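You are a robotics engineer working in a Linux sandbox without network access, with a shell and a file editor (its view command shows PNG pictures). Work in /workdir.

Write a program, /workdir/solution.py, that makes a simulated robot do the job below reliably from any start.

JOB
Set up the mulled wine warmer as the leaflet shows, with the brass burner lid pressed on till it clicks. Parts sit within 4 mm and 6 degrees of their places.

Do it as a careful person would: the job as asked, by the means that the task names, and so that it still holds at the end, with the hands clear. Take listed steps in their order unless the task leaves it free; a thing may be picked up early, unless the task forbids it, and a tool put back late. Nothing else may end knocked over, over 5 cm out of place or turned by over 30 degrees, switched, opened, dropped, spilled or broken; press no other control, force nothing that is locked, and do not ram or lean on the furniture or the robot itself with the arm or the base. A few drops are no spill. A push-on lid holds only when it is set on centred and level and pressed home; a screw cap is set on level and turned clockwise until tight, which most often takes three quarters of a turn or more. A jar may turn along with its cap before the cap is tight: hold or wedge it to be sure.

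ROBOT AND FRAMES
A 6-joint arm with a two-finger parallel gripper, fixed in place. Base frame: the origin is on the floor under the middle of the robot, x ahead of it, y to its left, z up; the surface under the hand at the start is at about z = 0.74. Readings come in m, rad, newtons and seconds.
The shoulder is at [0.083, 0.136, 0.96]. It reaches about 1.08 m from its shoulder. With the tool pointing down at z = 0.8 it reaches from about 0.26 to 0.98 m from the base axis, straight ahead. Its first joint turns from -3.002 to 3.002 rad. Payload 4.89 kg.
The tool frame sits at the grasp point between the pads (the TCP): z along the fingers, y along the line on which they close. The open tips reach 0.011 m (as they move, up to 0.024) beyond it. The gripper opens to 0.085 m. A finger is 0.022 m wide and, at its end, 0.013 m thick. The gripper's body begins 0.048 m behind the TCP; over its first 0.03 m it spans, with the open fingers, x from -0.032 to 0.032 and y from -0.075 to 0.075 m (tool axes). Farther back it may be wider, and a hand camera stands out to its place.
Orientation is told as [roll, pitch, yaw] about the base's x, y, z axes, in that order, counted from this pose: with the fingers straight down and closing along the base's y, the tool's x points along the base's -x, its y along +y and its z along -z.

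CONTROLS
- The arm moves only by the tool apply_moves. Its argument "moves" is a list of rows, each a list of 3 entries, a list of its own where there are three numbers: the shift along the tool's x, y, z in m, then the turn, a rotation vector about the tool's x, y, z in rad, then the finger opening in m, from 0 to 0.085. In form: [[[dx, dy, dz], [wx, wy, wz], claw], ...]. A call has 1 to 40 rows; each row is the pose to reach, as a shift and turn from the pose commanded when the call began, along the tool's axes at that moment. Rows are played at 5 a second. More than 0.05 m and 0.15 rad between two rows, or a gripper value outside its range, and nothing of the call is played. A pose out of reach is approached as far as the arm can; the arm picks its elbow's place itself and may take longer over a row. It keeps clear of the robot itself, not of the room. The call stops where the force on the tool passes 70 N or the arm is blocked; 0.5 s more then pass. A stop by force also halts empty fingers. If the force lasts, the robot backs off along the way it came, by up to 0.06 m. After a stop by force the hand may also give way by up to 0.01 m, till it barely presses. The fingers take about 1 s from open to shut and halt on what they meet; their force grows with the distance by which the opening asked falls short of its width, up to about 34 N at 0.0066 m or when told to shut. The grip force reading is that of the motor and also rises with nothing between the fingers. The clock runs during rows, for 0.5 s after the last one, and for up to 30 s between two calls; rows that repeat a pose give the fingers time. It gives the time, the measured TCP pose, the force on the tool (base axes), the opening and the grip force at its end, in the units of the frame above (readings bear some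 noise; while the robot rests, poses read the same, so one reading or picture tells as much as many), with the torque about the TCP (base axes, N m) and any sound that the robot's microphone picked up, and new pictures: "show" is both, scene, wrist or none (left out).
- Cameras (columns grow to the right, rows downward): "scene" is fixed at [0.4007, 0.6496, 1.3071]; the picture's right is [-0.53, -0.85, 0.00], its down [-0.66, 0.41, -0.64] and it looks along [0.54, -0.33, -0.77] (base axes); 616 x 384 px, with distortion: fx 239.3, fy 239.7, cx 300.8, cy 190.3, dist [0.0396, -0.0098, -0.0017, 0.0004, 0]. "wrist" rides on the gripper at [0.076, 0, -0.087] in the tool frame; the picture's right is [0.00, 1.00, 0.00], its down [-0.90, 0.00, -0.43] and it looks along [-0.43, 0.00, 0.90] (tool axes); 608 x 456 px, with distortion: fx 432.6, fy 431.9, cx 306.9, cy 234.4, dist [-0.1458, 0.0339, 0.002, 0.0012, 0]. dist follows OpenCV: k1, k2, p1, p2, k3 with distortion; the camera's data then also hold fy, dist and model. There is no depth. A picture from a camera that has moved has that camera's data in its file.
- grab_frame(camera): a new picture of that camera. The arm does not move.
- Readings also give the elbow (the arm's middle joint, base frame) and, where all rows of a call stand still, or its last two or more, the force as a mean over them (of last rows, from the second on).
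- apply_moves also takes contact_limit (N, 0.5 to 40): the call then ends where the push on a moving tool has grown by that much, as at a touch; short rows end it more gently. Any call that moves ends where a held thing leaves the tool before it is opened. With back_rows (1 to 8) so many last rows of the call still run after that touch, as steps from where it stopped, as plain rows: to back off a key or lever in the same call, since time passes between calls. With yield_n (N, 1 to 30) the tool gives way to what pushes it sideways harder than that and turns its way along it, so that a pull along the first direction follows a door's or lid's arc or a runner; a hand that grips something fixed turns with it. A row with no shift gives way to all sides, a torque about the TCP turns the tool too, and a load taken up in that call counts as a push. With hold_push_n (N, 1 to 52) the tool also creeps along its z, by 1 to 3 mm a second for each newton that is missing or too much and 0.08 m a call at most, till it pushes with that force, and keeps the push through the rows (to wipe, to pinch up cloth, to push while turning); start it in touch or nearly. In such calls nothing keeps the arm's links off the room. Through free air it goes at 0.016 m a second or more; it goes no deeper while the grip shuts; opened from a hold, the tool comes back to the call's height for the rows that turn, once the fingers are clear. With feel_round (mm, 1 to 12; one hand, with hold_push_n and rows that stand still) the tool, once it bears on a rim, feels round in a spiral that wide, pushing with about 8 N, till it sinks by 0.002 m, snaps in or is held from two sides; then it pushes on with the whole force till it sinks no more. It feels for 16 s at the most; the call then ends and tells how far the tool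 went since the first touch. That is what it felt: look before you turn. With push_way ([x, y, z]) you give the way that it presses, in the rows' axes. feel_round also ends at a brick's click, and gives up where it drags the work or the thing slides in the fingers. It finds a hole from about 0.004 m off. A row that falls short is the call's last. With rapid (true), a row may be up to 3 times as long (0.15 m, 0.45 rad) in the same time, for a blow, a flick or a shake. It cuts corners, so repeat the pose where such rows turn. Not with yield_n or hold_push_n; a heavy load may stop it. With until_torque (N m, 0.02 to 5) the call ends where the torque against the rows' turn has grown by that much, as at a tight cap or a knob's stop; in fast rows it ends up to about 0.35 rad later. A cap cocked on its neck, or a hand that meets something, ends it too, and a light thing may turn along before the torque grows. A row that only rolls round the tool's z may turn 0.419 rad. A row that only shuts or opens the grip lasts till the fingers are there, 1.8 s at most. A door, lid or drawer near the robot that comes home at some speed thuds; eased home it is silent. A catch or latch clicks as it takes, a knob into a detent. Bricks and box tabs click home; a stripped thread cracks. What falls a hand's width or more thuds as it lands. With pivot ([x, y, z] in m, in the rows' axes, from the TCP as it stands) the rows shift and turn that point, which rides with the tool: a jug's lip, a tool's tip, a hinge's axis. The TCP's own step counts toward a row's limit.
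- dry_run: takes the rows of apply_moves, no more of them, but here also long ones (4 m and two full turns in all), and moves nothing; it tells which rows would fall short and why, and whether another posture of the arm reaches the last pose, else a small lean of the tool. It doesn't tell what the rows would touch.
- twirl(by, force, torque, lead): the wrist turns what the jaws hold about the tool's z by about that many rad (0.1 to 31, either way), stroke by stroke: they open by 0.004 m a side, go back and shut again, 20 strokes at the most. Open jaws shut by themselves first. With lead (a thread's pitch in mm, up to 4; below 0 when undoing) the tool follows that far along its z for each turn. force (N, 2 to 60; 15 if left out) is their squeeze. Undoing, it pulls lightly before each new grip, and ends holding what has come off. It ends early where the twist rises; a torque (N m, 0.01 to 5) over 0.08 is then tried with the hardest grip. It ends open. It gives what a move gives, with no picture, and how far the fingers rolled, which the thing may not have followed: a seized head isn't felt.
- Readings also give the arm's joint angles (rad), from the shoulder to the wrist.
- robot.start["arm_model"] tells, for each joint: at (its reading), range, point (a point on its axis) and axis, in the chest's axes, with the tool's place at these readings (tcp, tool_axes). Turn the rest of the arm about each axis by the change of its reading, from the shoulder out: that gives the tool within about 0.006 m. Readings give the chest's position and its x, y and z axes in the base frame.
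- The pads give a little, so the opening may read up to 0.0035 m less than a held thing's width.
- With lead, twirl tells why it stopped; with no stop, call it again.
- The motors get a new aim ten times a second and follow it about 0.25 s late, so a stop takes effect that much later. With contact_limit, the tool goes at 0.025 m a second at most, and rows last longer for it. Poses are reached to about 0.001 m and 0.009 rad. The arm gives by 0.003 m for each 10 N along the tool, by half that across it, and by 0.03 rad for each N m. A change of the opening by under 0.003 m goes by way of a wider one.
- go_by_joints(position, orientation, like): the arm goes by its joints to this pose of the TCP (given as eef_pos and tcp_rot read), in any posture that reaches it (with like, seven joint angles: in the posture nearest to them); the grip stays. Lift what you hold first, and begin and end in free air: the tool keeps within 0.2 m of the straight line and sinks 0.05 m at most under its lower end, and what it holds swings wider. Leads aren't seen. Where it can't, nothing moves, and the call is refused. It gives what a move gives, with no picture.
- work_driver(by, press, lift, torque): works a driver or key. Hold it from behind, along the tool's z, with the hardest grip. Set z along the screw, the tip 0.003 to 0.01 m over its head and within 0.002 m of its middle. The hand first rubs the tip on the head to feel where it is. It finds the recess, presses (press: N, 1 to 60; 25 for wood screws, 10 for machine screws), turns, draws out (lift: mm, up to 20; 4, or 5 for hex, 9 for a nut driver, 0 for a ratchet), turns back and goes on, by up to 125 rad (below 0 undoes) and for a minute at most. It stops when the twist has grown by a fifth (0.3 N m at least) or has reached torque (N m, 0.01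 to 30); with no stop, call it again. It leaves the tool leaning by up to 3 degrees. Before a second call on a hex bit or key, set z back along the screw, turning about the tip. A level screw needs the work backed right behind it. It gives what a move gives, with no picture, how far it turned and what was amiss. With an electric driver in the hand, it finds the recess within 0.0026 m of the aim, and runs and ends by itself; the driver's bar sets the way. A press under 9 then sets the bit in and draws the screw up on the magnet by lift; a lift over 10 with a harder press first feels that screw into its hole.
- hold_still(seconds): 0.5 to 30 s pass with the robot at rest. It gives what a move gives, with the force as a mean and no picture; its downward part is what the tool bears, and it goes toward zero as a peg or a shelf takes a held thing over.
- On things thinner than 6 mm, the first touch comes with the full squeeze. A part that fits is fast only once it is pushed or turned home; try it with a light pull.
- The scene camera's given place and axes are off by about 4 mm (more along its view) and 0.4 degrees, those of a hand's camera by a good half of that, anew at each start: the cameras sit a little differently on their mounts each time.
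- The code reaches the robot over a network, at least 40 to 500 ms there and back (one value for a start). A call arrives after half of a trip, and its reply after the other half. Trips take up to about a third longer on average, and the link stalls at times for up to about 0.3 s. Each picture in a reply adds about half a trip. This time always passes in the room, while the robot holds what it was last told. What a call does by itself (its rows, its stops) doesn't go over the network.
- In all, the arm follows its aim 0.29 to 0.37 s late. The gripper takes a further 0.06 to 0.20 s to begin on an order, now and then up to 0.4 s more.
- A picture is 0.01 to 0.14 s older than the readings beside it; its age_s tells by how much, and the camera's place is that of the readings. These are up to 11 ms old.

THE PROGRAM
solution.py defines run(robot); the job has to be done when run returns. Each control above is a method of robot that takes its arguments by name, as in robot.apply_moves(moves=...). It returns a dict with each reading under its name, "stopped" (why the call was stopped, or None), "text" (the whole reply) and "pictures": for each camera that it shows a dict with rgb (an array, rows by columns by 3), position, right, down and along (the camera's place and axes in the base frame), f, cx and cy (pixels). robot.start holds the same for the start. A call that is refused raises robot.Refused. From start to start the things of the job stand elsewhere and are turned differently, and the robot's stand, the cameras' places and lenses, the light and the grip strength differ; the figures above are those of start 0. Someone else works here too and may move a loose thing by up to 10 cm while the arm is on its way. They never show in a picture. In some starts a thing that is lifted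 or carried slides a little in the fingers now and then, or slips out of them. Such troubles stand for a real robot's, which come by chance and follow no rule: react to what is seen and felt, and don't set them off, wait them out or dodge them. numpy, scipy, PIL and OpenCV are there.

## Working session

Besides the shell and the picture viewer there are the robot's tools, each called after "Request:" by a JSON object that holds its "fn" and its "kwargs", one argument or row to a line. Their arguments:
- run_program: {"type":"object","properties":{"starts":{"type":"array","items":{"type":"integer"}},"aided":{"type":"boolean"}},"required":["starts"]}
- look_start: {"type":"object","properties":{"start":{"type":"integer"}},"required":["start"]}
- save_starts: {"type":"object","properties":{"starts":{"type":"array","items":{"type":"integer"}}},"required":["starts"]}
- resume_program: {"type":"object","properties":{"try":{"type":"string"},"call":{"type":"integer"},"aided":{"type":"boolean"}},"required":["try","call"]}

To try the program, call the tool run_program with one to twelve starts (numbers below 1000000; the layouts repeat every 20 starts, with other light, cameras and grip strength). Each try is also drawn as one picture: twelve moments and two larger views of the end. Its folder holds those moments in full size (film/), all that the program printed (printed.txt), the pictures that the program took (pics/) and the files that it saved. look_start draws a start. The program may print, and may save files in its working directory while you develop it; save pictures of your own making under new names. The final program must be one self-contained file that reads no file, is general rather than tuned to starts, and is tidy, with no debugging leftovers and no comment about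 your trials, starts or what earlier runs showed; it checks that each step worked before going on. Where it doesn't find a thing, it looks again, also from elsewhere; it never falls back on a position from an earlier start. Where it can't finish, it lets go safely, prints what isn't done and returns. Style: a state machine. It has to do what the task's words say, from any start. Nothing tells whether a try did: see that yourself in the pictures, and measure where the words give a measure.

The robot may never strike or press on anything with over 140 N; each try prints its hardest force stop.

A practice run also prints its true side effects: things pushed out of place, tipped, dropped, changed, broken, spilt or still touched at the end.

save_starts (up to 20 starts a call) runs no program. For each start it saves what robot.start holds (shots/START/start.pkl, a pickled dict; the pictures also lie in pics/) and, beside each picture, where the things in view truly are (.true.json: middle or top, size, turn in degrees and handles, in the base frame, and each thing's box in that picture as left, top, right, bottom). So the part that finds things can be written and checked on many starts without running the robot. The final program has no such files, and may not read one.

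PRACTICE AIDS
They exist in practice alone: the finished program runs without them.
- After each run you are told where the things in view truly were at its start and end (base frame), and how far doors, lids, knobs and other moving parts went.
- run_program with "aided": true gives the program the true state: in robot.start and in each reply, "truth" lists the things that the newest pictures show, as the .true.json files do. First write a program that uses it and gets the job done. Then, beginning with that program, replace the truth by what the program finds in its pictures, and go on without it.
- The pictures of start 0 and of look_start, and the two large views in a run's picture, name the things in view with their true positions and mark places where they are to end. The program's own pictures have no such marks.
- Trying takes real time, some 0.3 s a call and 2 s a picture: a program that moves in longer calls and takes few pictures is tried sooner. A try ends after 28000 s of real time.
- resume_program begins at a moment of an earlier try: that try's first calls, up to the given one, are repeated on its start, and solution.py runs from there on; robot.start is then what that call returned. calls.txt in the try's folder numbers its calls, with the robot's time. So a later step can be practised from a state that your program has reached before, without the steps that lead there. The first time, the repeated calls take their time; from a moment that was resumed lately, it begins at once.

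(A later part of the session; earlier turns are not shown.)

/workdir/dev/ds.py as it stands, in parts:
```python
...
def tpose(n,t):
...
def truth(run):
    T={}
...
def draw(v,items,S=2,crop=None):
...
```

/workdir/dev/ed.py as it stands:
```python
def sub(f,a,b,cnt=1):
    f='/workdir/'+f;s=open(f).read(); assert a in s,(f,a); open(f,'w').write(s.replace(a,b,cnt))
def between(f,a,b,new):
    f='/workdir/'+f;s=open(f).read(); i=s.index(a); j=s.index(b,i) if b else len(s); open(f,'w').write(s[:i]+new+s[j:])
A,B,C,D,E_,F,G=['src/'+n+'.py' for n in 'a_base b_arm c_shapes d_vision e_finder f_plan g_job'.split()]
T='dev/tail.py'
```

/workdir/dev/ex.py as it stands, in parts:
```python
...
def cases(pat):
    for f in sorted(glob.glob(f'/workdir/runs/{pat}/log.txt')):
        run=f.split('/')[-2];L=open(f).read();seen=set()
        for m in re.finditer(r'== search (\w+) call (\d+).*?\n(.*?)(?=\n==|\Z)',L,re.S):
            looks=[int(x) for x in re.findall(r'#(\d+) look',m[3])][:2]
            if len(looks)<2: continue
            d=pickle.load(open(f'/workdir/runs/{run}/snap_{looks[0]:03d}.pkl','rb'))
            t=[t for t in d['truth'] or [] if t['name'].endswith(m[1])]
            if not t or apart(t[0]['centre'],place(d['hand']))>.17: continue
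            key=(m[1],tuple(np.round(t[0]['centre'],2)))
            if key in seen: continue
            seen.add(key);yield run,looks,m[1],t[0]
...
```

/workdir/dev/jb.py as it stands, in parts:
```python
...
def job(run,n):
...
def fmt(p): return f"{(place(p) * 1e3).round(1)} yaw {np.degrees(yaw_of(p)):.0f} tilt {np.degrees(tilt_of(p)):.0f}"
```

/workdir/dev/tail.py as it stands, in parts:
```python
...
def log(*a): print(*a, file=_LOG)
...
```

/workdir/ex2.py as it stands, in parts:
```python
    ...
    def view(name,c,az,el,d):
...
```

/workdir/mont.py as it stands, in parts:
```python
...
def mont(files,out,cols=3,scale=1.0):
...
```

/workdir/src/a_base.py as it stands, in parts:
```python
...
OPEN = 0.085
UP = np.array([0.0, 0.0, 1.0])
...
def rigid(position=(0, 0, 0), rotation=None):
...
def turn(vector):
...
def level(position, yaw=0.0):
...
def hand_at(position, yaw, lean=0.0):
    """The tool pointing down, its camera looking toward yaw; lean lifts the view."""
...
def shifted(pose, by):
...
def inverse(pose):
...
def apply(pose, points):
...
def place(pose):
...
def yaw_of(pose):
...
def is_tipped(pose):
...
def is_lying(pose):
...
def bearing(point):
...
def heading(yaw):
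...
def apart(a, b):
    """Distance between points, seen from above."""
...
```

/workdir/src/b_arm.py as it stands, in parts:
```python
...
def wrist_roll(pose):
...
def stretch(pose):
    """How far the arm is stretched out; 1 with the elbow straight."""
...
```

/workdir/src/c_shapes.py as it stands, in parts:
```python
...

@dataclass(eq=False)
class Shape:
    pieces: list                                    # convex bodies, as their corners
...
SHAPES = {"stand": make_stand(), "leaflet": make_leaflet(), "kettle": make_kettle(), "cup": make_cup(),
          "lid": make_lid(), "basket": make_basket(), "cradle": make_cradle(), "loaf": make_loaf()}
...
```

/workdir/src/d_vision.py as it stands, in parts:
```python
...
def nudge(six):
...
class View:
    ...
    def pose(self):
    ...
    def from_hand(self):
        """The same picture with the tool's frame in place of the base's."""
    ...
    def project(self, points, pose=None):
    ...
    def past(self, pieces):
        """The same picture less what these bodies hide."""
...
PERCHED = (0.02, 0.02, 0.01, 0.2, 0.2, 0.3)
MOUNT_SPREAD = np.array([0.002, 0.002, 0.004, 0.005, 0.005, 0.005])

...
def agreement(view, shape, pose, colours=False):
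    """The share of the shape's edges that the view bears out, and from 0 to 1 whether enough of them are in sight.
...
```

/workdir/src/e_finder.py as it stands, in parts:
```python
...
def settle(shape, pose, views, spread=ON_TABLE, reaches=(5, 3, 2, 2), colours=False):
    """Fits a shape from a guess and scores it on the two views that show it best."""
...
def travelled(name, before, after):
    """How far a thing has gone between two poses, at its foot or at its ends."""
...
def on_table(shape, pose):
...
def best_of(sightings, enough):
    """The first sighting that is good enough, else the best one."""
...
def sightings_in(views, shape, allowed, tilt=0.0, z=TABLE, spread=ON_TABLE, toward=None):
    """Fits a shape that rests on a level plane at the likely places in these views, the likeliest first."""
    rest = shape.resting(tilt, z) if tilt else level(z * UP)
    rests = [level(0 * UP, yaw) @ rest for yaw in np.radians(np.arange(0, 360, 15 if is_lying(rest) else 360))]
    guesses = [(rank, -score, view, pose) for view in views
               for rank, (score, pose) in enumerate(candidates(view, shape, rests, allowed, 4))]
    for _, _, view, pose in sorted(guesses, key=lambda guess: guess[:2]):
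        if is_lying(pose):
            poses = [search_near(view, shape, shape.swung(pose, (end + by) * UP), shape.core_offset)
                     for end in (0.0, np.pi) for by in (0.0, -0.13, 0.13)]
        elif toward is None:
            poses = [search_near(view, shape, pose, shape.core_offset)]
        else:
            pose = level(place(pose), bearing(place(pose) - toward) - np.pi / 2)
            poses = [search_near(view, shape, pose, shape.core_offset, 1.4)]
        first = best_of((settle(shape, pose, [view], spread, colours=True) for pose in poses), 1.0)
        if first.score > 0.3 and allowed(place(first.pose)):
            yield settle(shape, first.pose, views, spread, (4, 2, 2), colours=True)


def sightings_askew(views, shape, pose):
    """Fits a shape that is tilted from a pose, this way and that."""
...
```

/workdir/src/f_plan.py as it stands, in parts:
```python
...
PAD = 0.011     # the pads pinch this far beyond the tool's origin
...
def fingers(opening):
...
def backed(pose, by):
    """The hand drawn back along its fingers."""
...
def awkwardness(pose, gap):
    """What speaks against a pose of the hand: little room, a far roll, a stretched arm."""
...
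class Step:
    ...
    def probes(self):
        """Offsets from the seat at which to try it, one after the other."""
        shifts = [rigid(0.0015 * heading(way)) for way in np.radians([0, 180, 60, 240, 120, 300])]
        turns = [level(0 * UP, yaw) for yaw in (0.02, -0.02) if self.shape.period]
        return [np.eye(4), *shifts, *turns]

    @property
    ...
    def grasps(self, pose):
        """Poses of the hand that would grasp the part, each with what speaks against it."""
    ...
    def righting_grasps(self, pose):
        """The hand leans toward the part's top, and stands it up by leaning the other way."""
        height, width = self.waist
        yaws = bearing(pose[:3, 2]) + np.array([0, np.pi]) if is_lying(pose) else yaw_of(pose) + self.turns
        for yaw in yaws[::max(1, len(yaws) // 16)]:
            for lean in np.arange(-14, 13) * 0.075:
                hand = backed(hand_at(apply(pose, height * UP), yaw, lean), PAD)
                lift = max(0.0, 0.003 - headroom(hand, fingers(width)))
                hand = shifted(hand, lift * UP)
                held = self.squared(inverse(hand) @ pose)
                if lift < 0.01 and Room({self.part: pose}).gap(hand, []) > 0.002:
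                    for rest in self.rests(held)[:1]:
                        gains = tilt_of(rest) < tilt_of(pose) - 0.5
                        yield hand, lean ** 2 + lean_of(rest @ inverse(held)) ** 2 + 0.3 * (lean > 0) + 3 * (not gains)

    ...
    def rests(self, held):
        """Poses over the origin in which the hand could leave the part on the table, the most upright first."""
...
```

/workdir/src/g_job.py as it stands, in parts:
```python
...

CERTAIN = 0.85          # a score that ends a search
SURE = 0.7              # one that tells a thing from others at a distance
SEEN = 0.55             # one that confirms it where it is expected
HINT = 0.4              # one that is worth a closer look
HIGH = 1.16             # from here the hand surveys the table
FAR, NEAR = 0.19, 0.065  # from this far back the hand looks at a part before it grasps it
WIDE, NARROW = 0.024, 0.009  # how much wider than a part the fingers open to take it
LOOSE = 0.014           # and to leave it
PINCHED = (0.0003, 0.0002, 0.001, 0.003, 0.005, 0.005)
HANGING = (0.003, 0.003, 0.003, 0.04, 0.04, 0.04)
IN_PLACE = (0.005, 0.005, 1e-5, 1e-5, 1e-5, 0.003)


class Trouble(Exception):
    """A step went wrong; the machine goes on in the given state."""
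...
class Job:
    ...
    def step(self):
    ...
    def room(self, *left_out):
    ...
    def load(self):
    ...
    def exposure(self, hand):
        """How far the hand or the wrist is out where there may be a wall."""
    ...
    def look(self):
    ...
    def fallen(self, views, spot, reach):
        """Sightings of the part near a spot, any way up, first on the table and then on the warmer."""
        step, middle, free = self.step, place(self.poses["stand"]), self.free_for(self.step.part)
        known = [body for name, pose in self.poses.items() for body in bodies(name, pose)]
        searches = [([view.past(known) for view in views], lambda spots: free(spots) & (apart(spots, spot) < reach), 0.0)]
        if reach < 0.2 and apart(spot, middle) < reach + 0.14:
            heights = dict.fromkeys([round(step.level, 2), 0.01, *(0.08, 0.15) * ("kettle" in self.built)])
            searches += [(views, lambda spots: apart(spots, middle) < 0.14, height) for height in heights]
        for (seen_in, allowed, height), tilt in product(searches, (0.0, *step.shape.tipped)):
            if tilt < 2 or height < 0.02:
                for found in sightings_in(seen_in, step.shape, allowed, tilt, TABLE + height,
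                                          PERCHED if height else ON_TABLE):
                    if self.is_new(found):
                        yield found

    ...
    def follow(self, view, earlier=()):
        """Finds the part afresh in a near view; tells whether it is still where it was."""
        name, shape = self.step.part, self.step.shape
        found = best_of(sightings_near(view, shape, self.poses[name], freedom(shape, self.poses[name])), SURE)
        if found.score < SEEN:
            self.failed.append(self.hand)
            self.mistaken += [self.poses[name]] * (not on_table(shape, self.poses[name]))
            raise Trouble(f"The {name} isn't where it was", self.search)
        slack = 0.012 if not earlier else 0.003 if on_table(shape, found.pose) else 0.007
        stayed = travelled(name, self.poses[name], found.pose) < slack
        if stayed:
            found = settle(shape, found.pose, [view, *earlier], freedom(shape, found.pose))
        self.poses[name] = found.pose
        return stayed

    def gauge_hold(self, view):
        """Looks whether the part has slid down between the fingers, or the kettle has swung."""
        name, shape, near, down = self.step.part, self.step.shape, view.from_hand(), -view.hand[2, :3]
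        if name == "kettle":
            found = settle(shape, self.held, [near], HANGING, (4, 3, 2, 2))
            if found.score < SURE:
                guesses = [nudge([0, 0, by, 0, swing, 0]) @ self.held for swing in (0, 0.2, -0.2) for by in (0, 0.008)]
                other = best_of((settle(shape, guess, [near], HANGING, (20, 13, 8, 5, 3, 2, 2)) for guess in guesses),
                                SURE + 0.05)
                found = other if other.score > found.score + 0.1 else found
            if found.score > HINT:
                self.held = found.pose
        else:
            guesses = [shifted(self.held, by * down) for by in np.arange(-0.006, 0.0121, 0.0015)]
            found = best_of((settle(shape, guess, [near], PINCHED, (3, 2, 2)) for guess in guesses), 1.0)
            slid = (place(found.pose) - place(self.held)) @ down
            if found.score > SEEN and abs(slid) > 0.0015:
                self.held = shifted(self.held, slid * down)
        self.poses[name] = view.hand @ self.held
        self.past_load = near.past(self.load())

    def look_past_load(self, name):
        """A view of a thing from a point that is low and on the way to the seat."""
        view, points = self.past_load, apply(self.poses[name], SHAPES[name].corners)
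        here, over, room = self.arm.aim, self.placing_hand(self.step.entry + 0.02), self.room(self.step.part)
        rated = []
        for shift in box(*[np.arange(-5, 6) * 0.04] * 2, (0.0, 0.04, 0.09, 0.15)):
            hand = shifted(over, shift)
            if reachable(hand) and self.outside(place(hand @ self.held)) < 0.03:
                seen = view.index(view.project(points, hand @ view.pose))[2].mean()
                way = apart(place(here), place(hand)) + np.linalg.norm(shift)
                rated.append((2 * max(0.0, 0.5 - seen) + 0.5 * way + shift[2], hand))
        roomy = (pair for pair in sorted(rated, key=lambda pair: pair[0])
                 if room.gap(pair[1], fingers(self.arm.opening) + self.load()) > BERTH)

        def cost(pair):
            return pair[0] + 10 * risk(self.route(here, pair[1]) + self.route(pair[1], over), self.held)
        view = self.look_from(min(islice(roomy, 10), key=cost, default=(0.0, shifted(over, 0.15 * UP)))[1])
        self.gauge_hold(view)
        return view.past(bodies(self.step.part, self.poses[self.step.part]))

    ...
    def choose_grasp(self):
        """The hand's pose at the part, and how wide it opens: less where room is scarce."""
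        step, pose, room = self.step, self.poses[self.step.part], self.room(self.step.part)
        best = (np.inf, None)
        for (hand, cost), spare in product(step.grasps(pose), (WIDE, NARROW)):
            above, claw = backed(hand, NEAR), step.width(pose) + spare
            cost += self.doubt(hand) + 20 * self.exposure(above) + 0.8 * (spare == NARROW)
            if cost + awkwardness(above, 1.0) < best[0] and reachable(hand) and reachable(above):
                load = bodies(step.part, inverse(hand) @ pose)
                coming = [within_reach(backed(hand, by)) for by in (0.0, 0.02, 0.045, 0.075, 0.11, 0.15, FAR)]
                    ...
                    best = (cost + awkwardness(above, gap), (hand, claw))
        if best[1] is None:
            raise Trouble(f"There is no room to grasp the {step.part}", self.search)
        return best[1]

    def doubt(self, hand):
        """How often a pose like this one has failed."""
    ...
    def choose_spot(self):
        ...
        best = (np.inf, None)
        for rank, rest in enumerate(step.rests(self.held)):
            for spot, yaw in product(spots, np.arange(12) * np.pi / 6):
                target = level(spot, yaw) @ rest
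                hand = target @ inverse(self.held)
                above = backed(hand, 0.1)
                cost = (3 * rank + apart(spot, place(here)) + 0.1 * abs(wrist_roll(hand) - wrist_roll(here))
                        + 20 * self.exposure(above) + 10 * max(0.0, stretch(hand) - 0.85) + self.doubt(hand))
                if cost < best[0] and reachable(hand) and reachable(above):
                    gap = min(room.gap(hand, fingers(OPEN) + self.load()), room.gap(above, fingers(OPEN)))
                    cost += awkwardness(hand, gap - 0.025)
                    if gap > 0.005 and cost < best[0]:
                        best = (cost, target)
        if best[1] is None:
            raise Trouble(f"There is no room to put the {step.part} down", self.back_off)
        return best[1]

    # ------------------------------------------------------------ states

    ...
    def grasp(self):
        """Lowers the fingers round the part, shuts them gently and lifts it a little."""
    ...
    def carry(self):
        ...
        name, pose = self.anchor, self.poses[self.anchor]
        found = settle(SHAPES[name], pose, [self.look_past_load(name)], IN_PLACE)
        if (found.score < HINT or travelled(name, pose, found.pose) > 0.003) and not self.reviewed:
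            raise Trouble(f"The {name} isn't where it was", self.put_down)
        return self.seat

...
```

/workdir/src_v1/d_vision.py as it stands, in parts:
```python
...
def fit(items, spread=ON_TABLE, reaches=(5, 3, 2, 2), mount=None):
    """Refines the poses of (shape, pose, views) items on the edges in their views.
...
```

```bash
cd /workdir/dev && cat > /tmp/e.py <<'E'
exec(open('/workdir/dev/ed.py').read())
between(G,'''    def gauge_hold(self, view):''','''    def look_past_load''','''    def gauge_hold(self, view):
        """Looks whether the part has slid, swung or turned between the fingers."""
        name, shape, near = self.step.part, self.step.shape, view.from_hand()
        if name == "kettle":
            self.held = after_swing(near, shape, self.held)
        else:
            self.held = after_slide(near, shape, self.held, -view.hand[2, :3])
        if shape.period:
            self.held = after_spin(near, shape, self.held)
        self.poses[name] = view.hand @ self.held
        self.past_load = near.past(self.load())

''')
sub(G,'''CERTAIN = 0.85          # a score that ends a search
SURE = 0.7              # one that tells a thing from others at a distance
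SEEN = 0.55             # one that confirms it where it is expected
HINT = 0.4              # one that is worth a closer look
''','')
sub(G,'''PINCHED = (0.0003, 0.0002, 0.001, 0.003, 0.005, 0.005)
HANGING = (0.003, 0.003, 0.003, 0.04, 0.04, 0.04)
IN_PLACE = (0.005, 0.005, 1e-5, 1e-5, 1e-5, 0.003)
''','')
sub(D,'''MOUNT_SPREAD =''','''IN_PLACE = (0.005, 0.005, 1e-5, 1e-5, 1e-5, 0.003)
PINCHED = (0.0003, 0.0002, 0.001, 0.003, 0.005, 0.005)
HANGING = (0.003, 0.003, 0.003, 0.04, 0.04, 0.04)
MOUNT_SPREAD =''')
sub(E_,'''@dataclass
class Sighting''','''CERTAIN = 0.85      # a score that ends a search
SURE = 0.7          # one that tells a thing from others at a distance
SEEN = 0.55         # one that confirms it where it is expected
HINT = 0.4          # one that is worth a closer look


@dataclass
class Sighting''')
open('/workdir/'+E_,'a').write('''
def after_slide(view, shape, pose, down):
    """The pose of a pinched part that may have slid down."""
    guesses = [shifted(pose, by * down) for by in np.arange(-0.006, 0.0121, 0.0015)]
    found = best_of((settle(shape, guess, [view], PINCHED, (3, 2, 2)) for guess in guesses), 1.0)
    slid = (place(found.pose) - place(pose)) @ down
    return shifted(pose, slid * down) if found.score > SEEN and abs(slid) > 0.0015 else pose


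def after_swing(view, shape, pose):
    """The pose of a part that hangs from its wall."""
    found = settle(shape, pose, [view], HANGING, (4, 3, 2, 2))
    if found.score < SURE:
        guesses = [nudge([0, 0, by, 0, swing, 0]) @ pose for swing in (0, 0.2, -0.2) for by in (0, 0.008)]
        other = best_of((settle(shape, guess, [view], HANGING, (20, 13, 8, 5, 3, 2, 2)) for guess in guesses), SURE + 0.05)
        found = other if other.score > found.score + 0.1 else found
    return found.pose if found.score > HINT else pose


def after_spin(view, shape, pose):
    """The pose of a held part that may have turned about its own axis."""
    spins = np.arange(-12, 13) * 0.02
    scores = np.array([settle(shape, pose @ level(0 * UP, spin), [view], PINCHED, (4, 2)).score for spin in spins])
    turned = scores.max() > max(SEEN, scores[spins == 0][0] + 0.04)
    return pose @ level(0 * UP, spins[scores.argmax()]) if turned else pose

''')
sub(G,'''        if found.score < SEEN:
            self.failed.append(self.hand)
''','''        if found.score < SEEN:
            found = best_of([found, *sightings_askew([view, *earlier], shape, self.poses[name])], CERTAIN)
        if found.score < SEEN:
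            self.failed.append(self.hand)
''')
sub(G,'''        found = settle(SHAPES[name], pose, [self.look_past_load(name)], IN_PLACE)
        if (found.score < HINT or travelled(name, pose, found.pose) > 0.003) and not self.reviewed:
''','''        view = self.look_past_load(name)
        found, = fit([(SHAPES[name], pose, [view])], IN_PLACE)
        if (agreement(view, SHAPES[name], found)[0] < HINT or travelled(name, pose, found) > 0.003) and not self.reviewed:
''')
between(F,'''        yaws = bearing(pose[:3, 2])''','''                lift = max(''','''        if is_lying(pose):
            waist, yaws = level(apply(pose, height * UP), bearing(pose[:3, 2])), (0.0, np.pi)
        else:
            waist, yaws = pose @ rigid(height * UP, turn([np.pi, 0, 0])), self.turns[::max(1, len(self.turns) // 16)]
        for yaw in yaws:
            for lean in np.arange(-14, 13) * 0.075:
                hand = waist @ backed(hand_at(0 * UP, yaw, lean), PAD)
''')
sub(F,'''        shifts = [rigid(0.0015 * heading(way)) for way in np.radians([0, 180, 60, 240, 120, 300])]
        turns = [level(0 * UP, yaw) for yaw in (0.02, -0.02) if self.shape.period]
        return [np.eye(4), *shifts, *turns]
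''','''        ways = np.radians([0, 180, 60, 240, 120, 300])
        turns = [level(0 * UP, yaw) for yaw in (0.02, -0.02) if self.shape.period]
        return [np.eye(4), *(rigid(0.0015 * heading(way)) for way in ways), *turns,
                *(rigid(0.0028 * heading(way + np.pi / 2)) for way in ways)]
''')
between(G,'''        for rank, rest in enumerate(step.rests(self.held)):''','''        if best[1] is None:
            raise Trouble(f"There is no room to put''','''        for rank, rest in enumerate(step.rests(self.held)):
            holds = [rest @ inverse(self.held)]
            if is_tipped(rest) and on_table(step.shape, rest):
                holds.append(min(step.grasps(rest), key=lambda grasp: grasp[1], default=holds)[0])
            for spot, yaw in product(spots, np.arange(12) * np.pi / 6):
                target, hands = level(spot, yaw) @ rest, [level(spot, yaw) @ hold for hold in holds]
                cost = 3 * rank + apart(spot, place(here)) + 0.1 * abs(wrist_roll(hands[0]) - wrist_roll(here))
                hands += [backed(hand, 0.1) for hand in hands]
                if cost < best[0] and all(map(reachable, hands)):
                    cost += self.doubt(hands[0]) + max(20 * self.exposure(hand) + 10 * max(0.0, stretch(hand) - 0.85)
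                                                       for hand in hands)
                    if cost < best[0]:
                        gap = min(room.gap(hands[0], self.load()), *(room.gap(hand, fingers(OPEN)) for hand in hands))
                        cost += awkwardness(hands[0], gap - 0.025)
                        if gap > 0.005 and cost < best[0]:
                            best = (cost, target)
''')
sub(G,"if tilt < 2 or height < 0.02:","if tilt < 2 or height < 0.02 or height > 0.1:")
E
python3 /tmp/e.py; cat > h1.py <<'E'
"""held spin on logged snapshots"""
from ex import *
for f in sorted(glob.glob('/workdir/runs/'+sys.argv[1]+'/log.txt')):
    run=f.split('/')[-2];L=open(f).read();out=[]
    for n,part in re.findall(r'#(\d+) look[^#]*?HELD (kettle|cradle)',L):
        j,v=job(run,int(n));t=v.truth.get(part)
        if not t or t['tilt']>5: continue
        e=lambda:(np.degrees(yaw_of(v.hand@j.held))-t['yaw']+90)%180-90
        e0=e();t0=time.process_time();j.gauge_hold(v);dt=time.process_time()-t0
        if abs(e())>1.3 or abs(e0)>1.3 or abs(e()-e0)>.9: out.append(f'{part[0]}{n}:{e0:.1f}>{e():.1f}')
    print(run,' '.join(out),'%.1fs'%dt,flush=True)
E
(python3 h1.py "024*" > /tmp/o1 2>&1 & python3 h1.py "025_start{56,6*}" >/dev/null 2>&1; python3 h1.py "025_start6*" > /tmp/o2 2>&1; wait); cat /tmp/o1 /tmp/o2
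```

```text
024_start40 c203:0.7>-0.4 1.4s
024_start41 k118:1.1>0.0 1.5s
024_start43  1.2s
024_start47 c173:-0.3>0.9 1.7s
024_start48  1.5s
024_start51  1.5s
024_start52 c165:1.3>0.2 c173:0.4>-0.8 1.5s
024_start55  1.6s
025_start60 k200:0.6>-0.5 1.6s
025_start61 k198:1.8>0.2 k204:6.6>0.4 k212:5.6>-0.2 k216:7.6>0.6 k224:8.5>0.3 k229:8.9>-0.0 k236:11.6>0.3 k241:11.7>0.5 k248:12.0>0.3 k252:11.7>0.4 k259:12.1>0.4 c400:0.2>1.3 c406:2.7>0.4 c411:2.7>0.4 c417:2.6>0.3 c422:2.6>0.3 c428:2.8>0.5 c432:2.8>-0.6 c438:2.8>0.5 c444:3.4>0.0 c449:2.9>-0.5 c457:3.3>1.0 1.9s
025_start62 k176:-1.5>-0.3 2.0s
```

```bash
cd /workdir/dev && cat > /tmp/e.py <<'E'
exec(open('/workdir/dev/ed.py').read())
between(E_,'''    spins = np.arange(-12, 13)''',None,'''    guesses = [pose @ level(0 * UP, spin) for spin in sorted(np.arange(-12, 13) * 0.02, key=abs)]
    found = best_of((settle(shape, guess, [view], PINCHED, (4, 3, 2)) for guess in guesses), CERTAIN)
    spin = yaw_of(inverse(pose) @ found.pose)
    return pose @ level(0 * UP, spin) if found.score > SEEN and abs(spin) > 0.012 else pose

''')
sub(D,'PINCHED = (0.0003, 0.0002, 0.001, 0.003, 0.005, 0.005)','PINCHED = (0.0003, 0.0002, 0.001, 0.003, 0.005, 0.012)')
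E
python3 /tmp/e.py; (python3 h1.py "024*" > /tmp/o1 2>&1 & python3 h1.py "025_start6*" > /tmp/o2 2>&1; wait); cat /tmp/o1 /tmp/o2; (python3 ex.py "023*" flat > /tmp/o1 2>&1 & python3 ex.py "02[45]*" flat > /tmp/o2 2>&1; wait); cat /tmp/o1 /tmp/o2; python3 ex.py 023_start1 odd all cradle
```

```text
024_start40  0.9s
024_start41 k118:1.1>0.0 2.4s
024_start43  0.9s
024_start47  0.8s
024_start48  0.8s
024_start51  0.8s
024_start52 c165:1.3>0.2 c173:0.4>-0.6 1.8s
024_start55  0.8s
025_start60 k200:0.6>-0.5 0.8s
025_start61 k198:1.8>0.2 k204:6.6>0.1 k212:5.6>-0.4 k216:7.6>0.3 k224:8.5>0.2 k229:8.9>-0.0 k236:11.6>0.1 k241:11.7>0.1 k248:12.0>-0.1 k252:11.7>-0.1 k259:12.1>0.1 c406:2.7>-0.1 c411:2.7>-0.0 c417:2.6>-0.2 c422:2.6>-0.2 c428:2.8>0.1 c432:2.8>-0.1 c438:2.8>-0.2 c444:3.4>0.4 c449:2.9>-0.1 c457:3.3>0.8 0.8s
025_start62 k176:-1.5>-0.3 0.8s
BAD 023_start10 181 kettle tilt 0 z 0.784 | None 12s
BAD 023_start8 36 cup tilt 0 z 0.767 | 0.96 e [ 2. -1.  1.] dtilt 6 6s
BAD 025_start56 36 cup tilt 0 z 0.757 | 0.53 e [-0.  0.  2.] dtilt 1 17s
ok  023_start1 327 cradle tilt 147 z 0.895 | 0.83 e [-0. -0. -0.] dtilt -1 47s
```

```bash
cd /workdir/dev && cat > u10.py <<'E'
from ex import *
ims=[]
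for a in sys.argv[1:]:
    run,n,part=a.split(':')
    for k in (0,2):
        v,d=ld(run,int(n)+k);t=v.truth.get(part);sh=SHAPES[part]
        if not t: ims.append(draw(v,[],1));continue
        p=tpose(part,t);f=settle(sh,p,[v],colours=True);print(a,agreement(v,sh,p),f.score,agreement(v,sh,f.pose),fmt(f.pose),t['centre'])
        ims.append(cv2.resize(draw(v,[(sh,p)],4,25),(456,456)) if part!='kettle' else draw(v,[(sh,p)],1))
mont(ims,'/workdir/pics/a.png',2)
E
python3 u10.py 023_start10:181:kettle 025_start56:36:cup
```

```text
023_start10:181:kettle (np.float32(0.90671617), np.float32(1.0)) 0.911125659942627 (np.float32(0.91112566), np.float32(1.0)) [ 646.9 -409.9  740. ] yaw 112 tilt 0 [0.647, -0.41, 0.784]
023_start10:181:kettle (np.float32(0.81438035), np.float32(1.0)) 0.8052939772605896 (np.float32(0.805294), np.float32(1.0)) [ 647.2 -409.7  740. ] yaw 112 tilt 0 [0.647, -0.41, 0.784]
025_start56:36:cup (np.float32(0.8824451), np.float32(0.14304636)) 0.09240266680717468 (np.float32(0.8898471), np.float32(0.12980132)) [465.7 104.9 740. ] yaw -124 tilt 0 [0.466, 0.105, 0.757]
025_start56:36:cup (np.float32(0.8951509), np.float32(1.0)) 0.9536768794059753 (np.float32(0.9536769), np.float32(1.0)) [465.5 104.5 740. ] yaw -126 tilt 0 [0.466, 0.105, 0.757]
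```

View /workdir/pics/a.png

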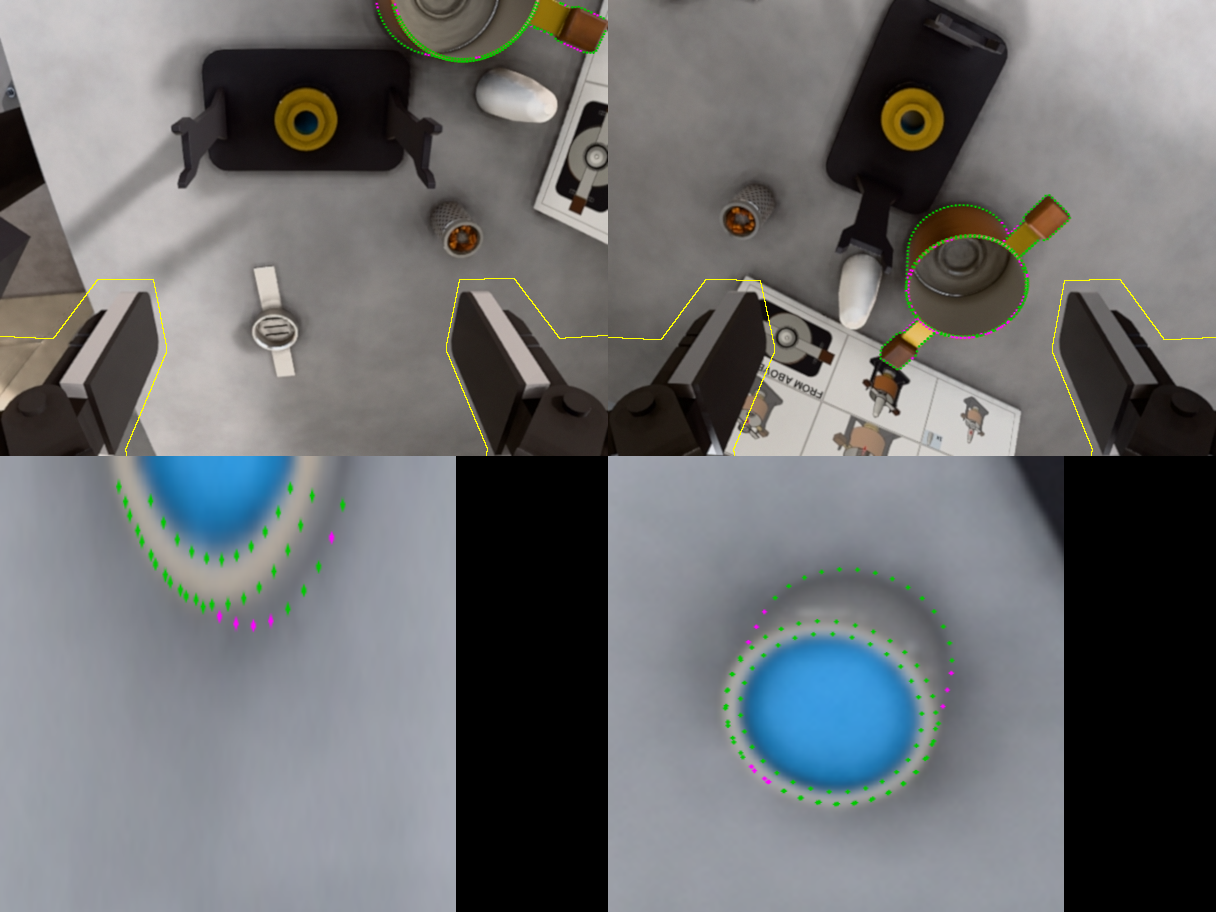

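```bash
cd /workdir/dev && cat > /tmp/e.py <<'E'
exec(open('/workdir/dev/ed.py').read())
between(E_,'''    rated = [agreement(view''','''def travelled''','''    rated = sorted((agreement(view, shape, pose, colours) for view in views), key=np.prod)
    scores, weights = np.transpose(rated[-2:])
    return Sighting(pose, float(scores @ weights / max(1.0, weights.sum())))


''')
E
python3 /tmp/e.py; cat > u11.py <<'E'
from ex import *
from PIL import Image
import json
# the fingers as the scene camera sees them are too small; use the wrist view
ims=[]
for run,n in (('025_start56',344),('025_start56',359),('025_start56',187)):
    v,d=ld(run,n);half=d['opening']/2;tip=0.024-0.013*(d['opening']/OPEN)**2.3
    im=cv2.resize(np.uint8(255*(v.rgb[:,:,::-1]/255.)**.45),None,fx=1,fy=1)
    for x in (0.0135,):
        prof=np.array([[x,half+.014,tip],[x,half+.014,tip-.033],[x,half+.033,tip-.048],[x,half+.033,tip-.058]])
        for s in (1,-1):
            px=v.project(apply(v.hand,prof*[1,s,1])).round().astype(np.int32);cv2.polylines(im,[px],False,(0,0,255),1)
    ims.append(im[200:]);print(d['opening'])
mont(ims,'/workdir/pics/a.png',2)
E
python3 u11.py
```

```text
0.0633
0.0391
0.0053
```

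View /workdir/pics/a.png

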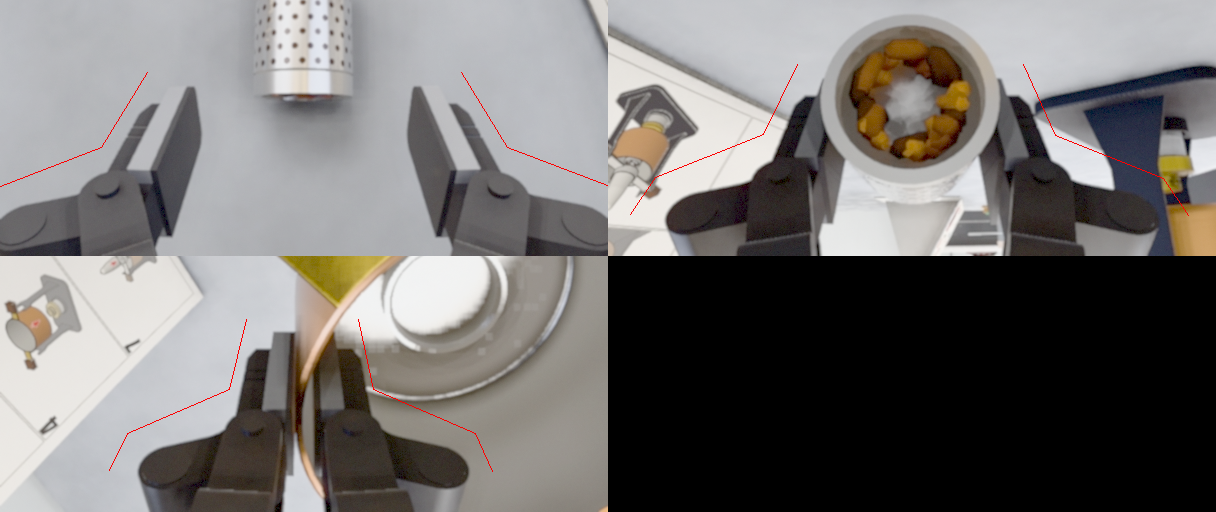

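```bash
cd /workdir; ls; wc -l src/*.py dev/tail.py; cat build.sh; cat src/a_base.py
```

```text
__pycache__
build.sh
dev
devlib.py
ex1.py
ex2.py
ex3.py
ex4.py
ex5.py
ex6.py
flip.py
lg.sh
mont.py
pics
runs
shots
solution.py
src
src_v1
src_v2
start0
  110 src/a_base.py
  164 src/b_arm.py
  191 src/c_shapes.py
  361 src/d_vision.py
  115 src/e_finder.py
  190 src/f_plan.py
  601 src/g_job.py
   81 dev/tail.py
 1813 total
#!/bin/sh
cd /workdir; if [ "$1" = final ]; then cat src/[a-g]_*.py > solution.py; else cat src/[a-g]_*.py dev/tail.py > solution.py; fi
python3 -m py_compile solution.py
"""Sets up the mulled wine warmer in the order that its leaflet gives.

The fuel cup goes into the stand's ring, the burner lid is pressed onto the cup,
the kettle hangs in the forks, the spice basket goes into the kettle, the cradle
lies across the kettle and the sugar loaf stands in the cradle.

Things are found by fitting models of their shapes to the pictures. A state
machine (class Job) takes each part through look, grasp, carry, seat and check.
Lengths are in metres, angles in radians, poses are 4 x 4 matrices.
"""
from copy import copy
from dataclasses import dataclass, field
from itertools import islice, product

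import cv2
import numpy as np
from scipy.ndimage import maximum_filter
from scipy.spatial.transform import Rotation

TABLE = 0.74
OPEN = 0.085
UP = np.array([0.0, 0.0, 1.0])
FINGERS_DOWN = np.diag([-1.0, 1.0, -1.0])


# ---------------------------------------------------------------- poses

def rigid(position=(0, 0, 0), rotation=None):
    pose = np.eye(4)
    pose[:3, 3] = position
    if rotation is not None:
        pose[:3, :3] = rotation
    return pose


def turn(vector):
    return cv2.Rodrigues(np.array(vector, float))[0]


def rotvec(rotation):
    return Rotation.from_matrix(rotation).as_rotvec()


def level(position, yaw=0.0):
    return rigid(position, turn(yaw * UP))


def hand_at(position, yaw, lean=0.0):
    """The tool pointing down, its camera looking toward yaw; lean lifts the view."""
    return rigid(position, turn(yaw * UP) @ turn([0, -lean, 0]) @ FINGERS_DOWN)


def shifted(pose, by):
    return rigid(by) @ pose


def moved(pose, six):
    """A pose shifted along, and turned about, the base's axes."""
    return rigid(place(pose) + six[:3], turn(six[3:6]) @ pose[:3, :3])


def inverse(pose):
    return rigid(-pose[:3, :3].T @ pose[:3, 3], pose[:3, :3].T)


def apply(pose, points):
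    return points @ pose[:3, :3].T + pose[:3, 3]


def place(pose):
    return pose[:3, 3].copy()


def yaw_of(pose):
    return np.arctan2(-pose[0, 1], pose[1, 1])


def tilt_of(pose):
    return np.arccos(np.clip(pose[2, 2], -1, 1))


def is_tipped(pose):
    return pose[2, 2] < 0.5


def is_lying(pose):
    return abs(pose[2, 2]) < 0.5


def lean_of(hand):
    return np.pi - tilt_of(hand)


def wrap(angle, period=2 * np.pi):
    return (angle + period / 2) % period - period / 2


def bearing(point):
    return np.arctan2(point[1], point[0])


def heading(yaw):
    return np.array([np.cos(yaw), np.sin(yaw), 0.0])


def apart(a, b):
    """Distance between points, seen from above."""
    return np.linalg.norm(np.subtract(a, b)[..., :2], axis=-1)
```

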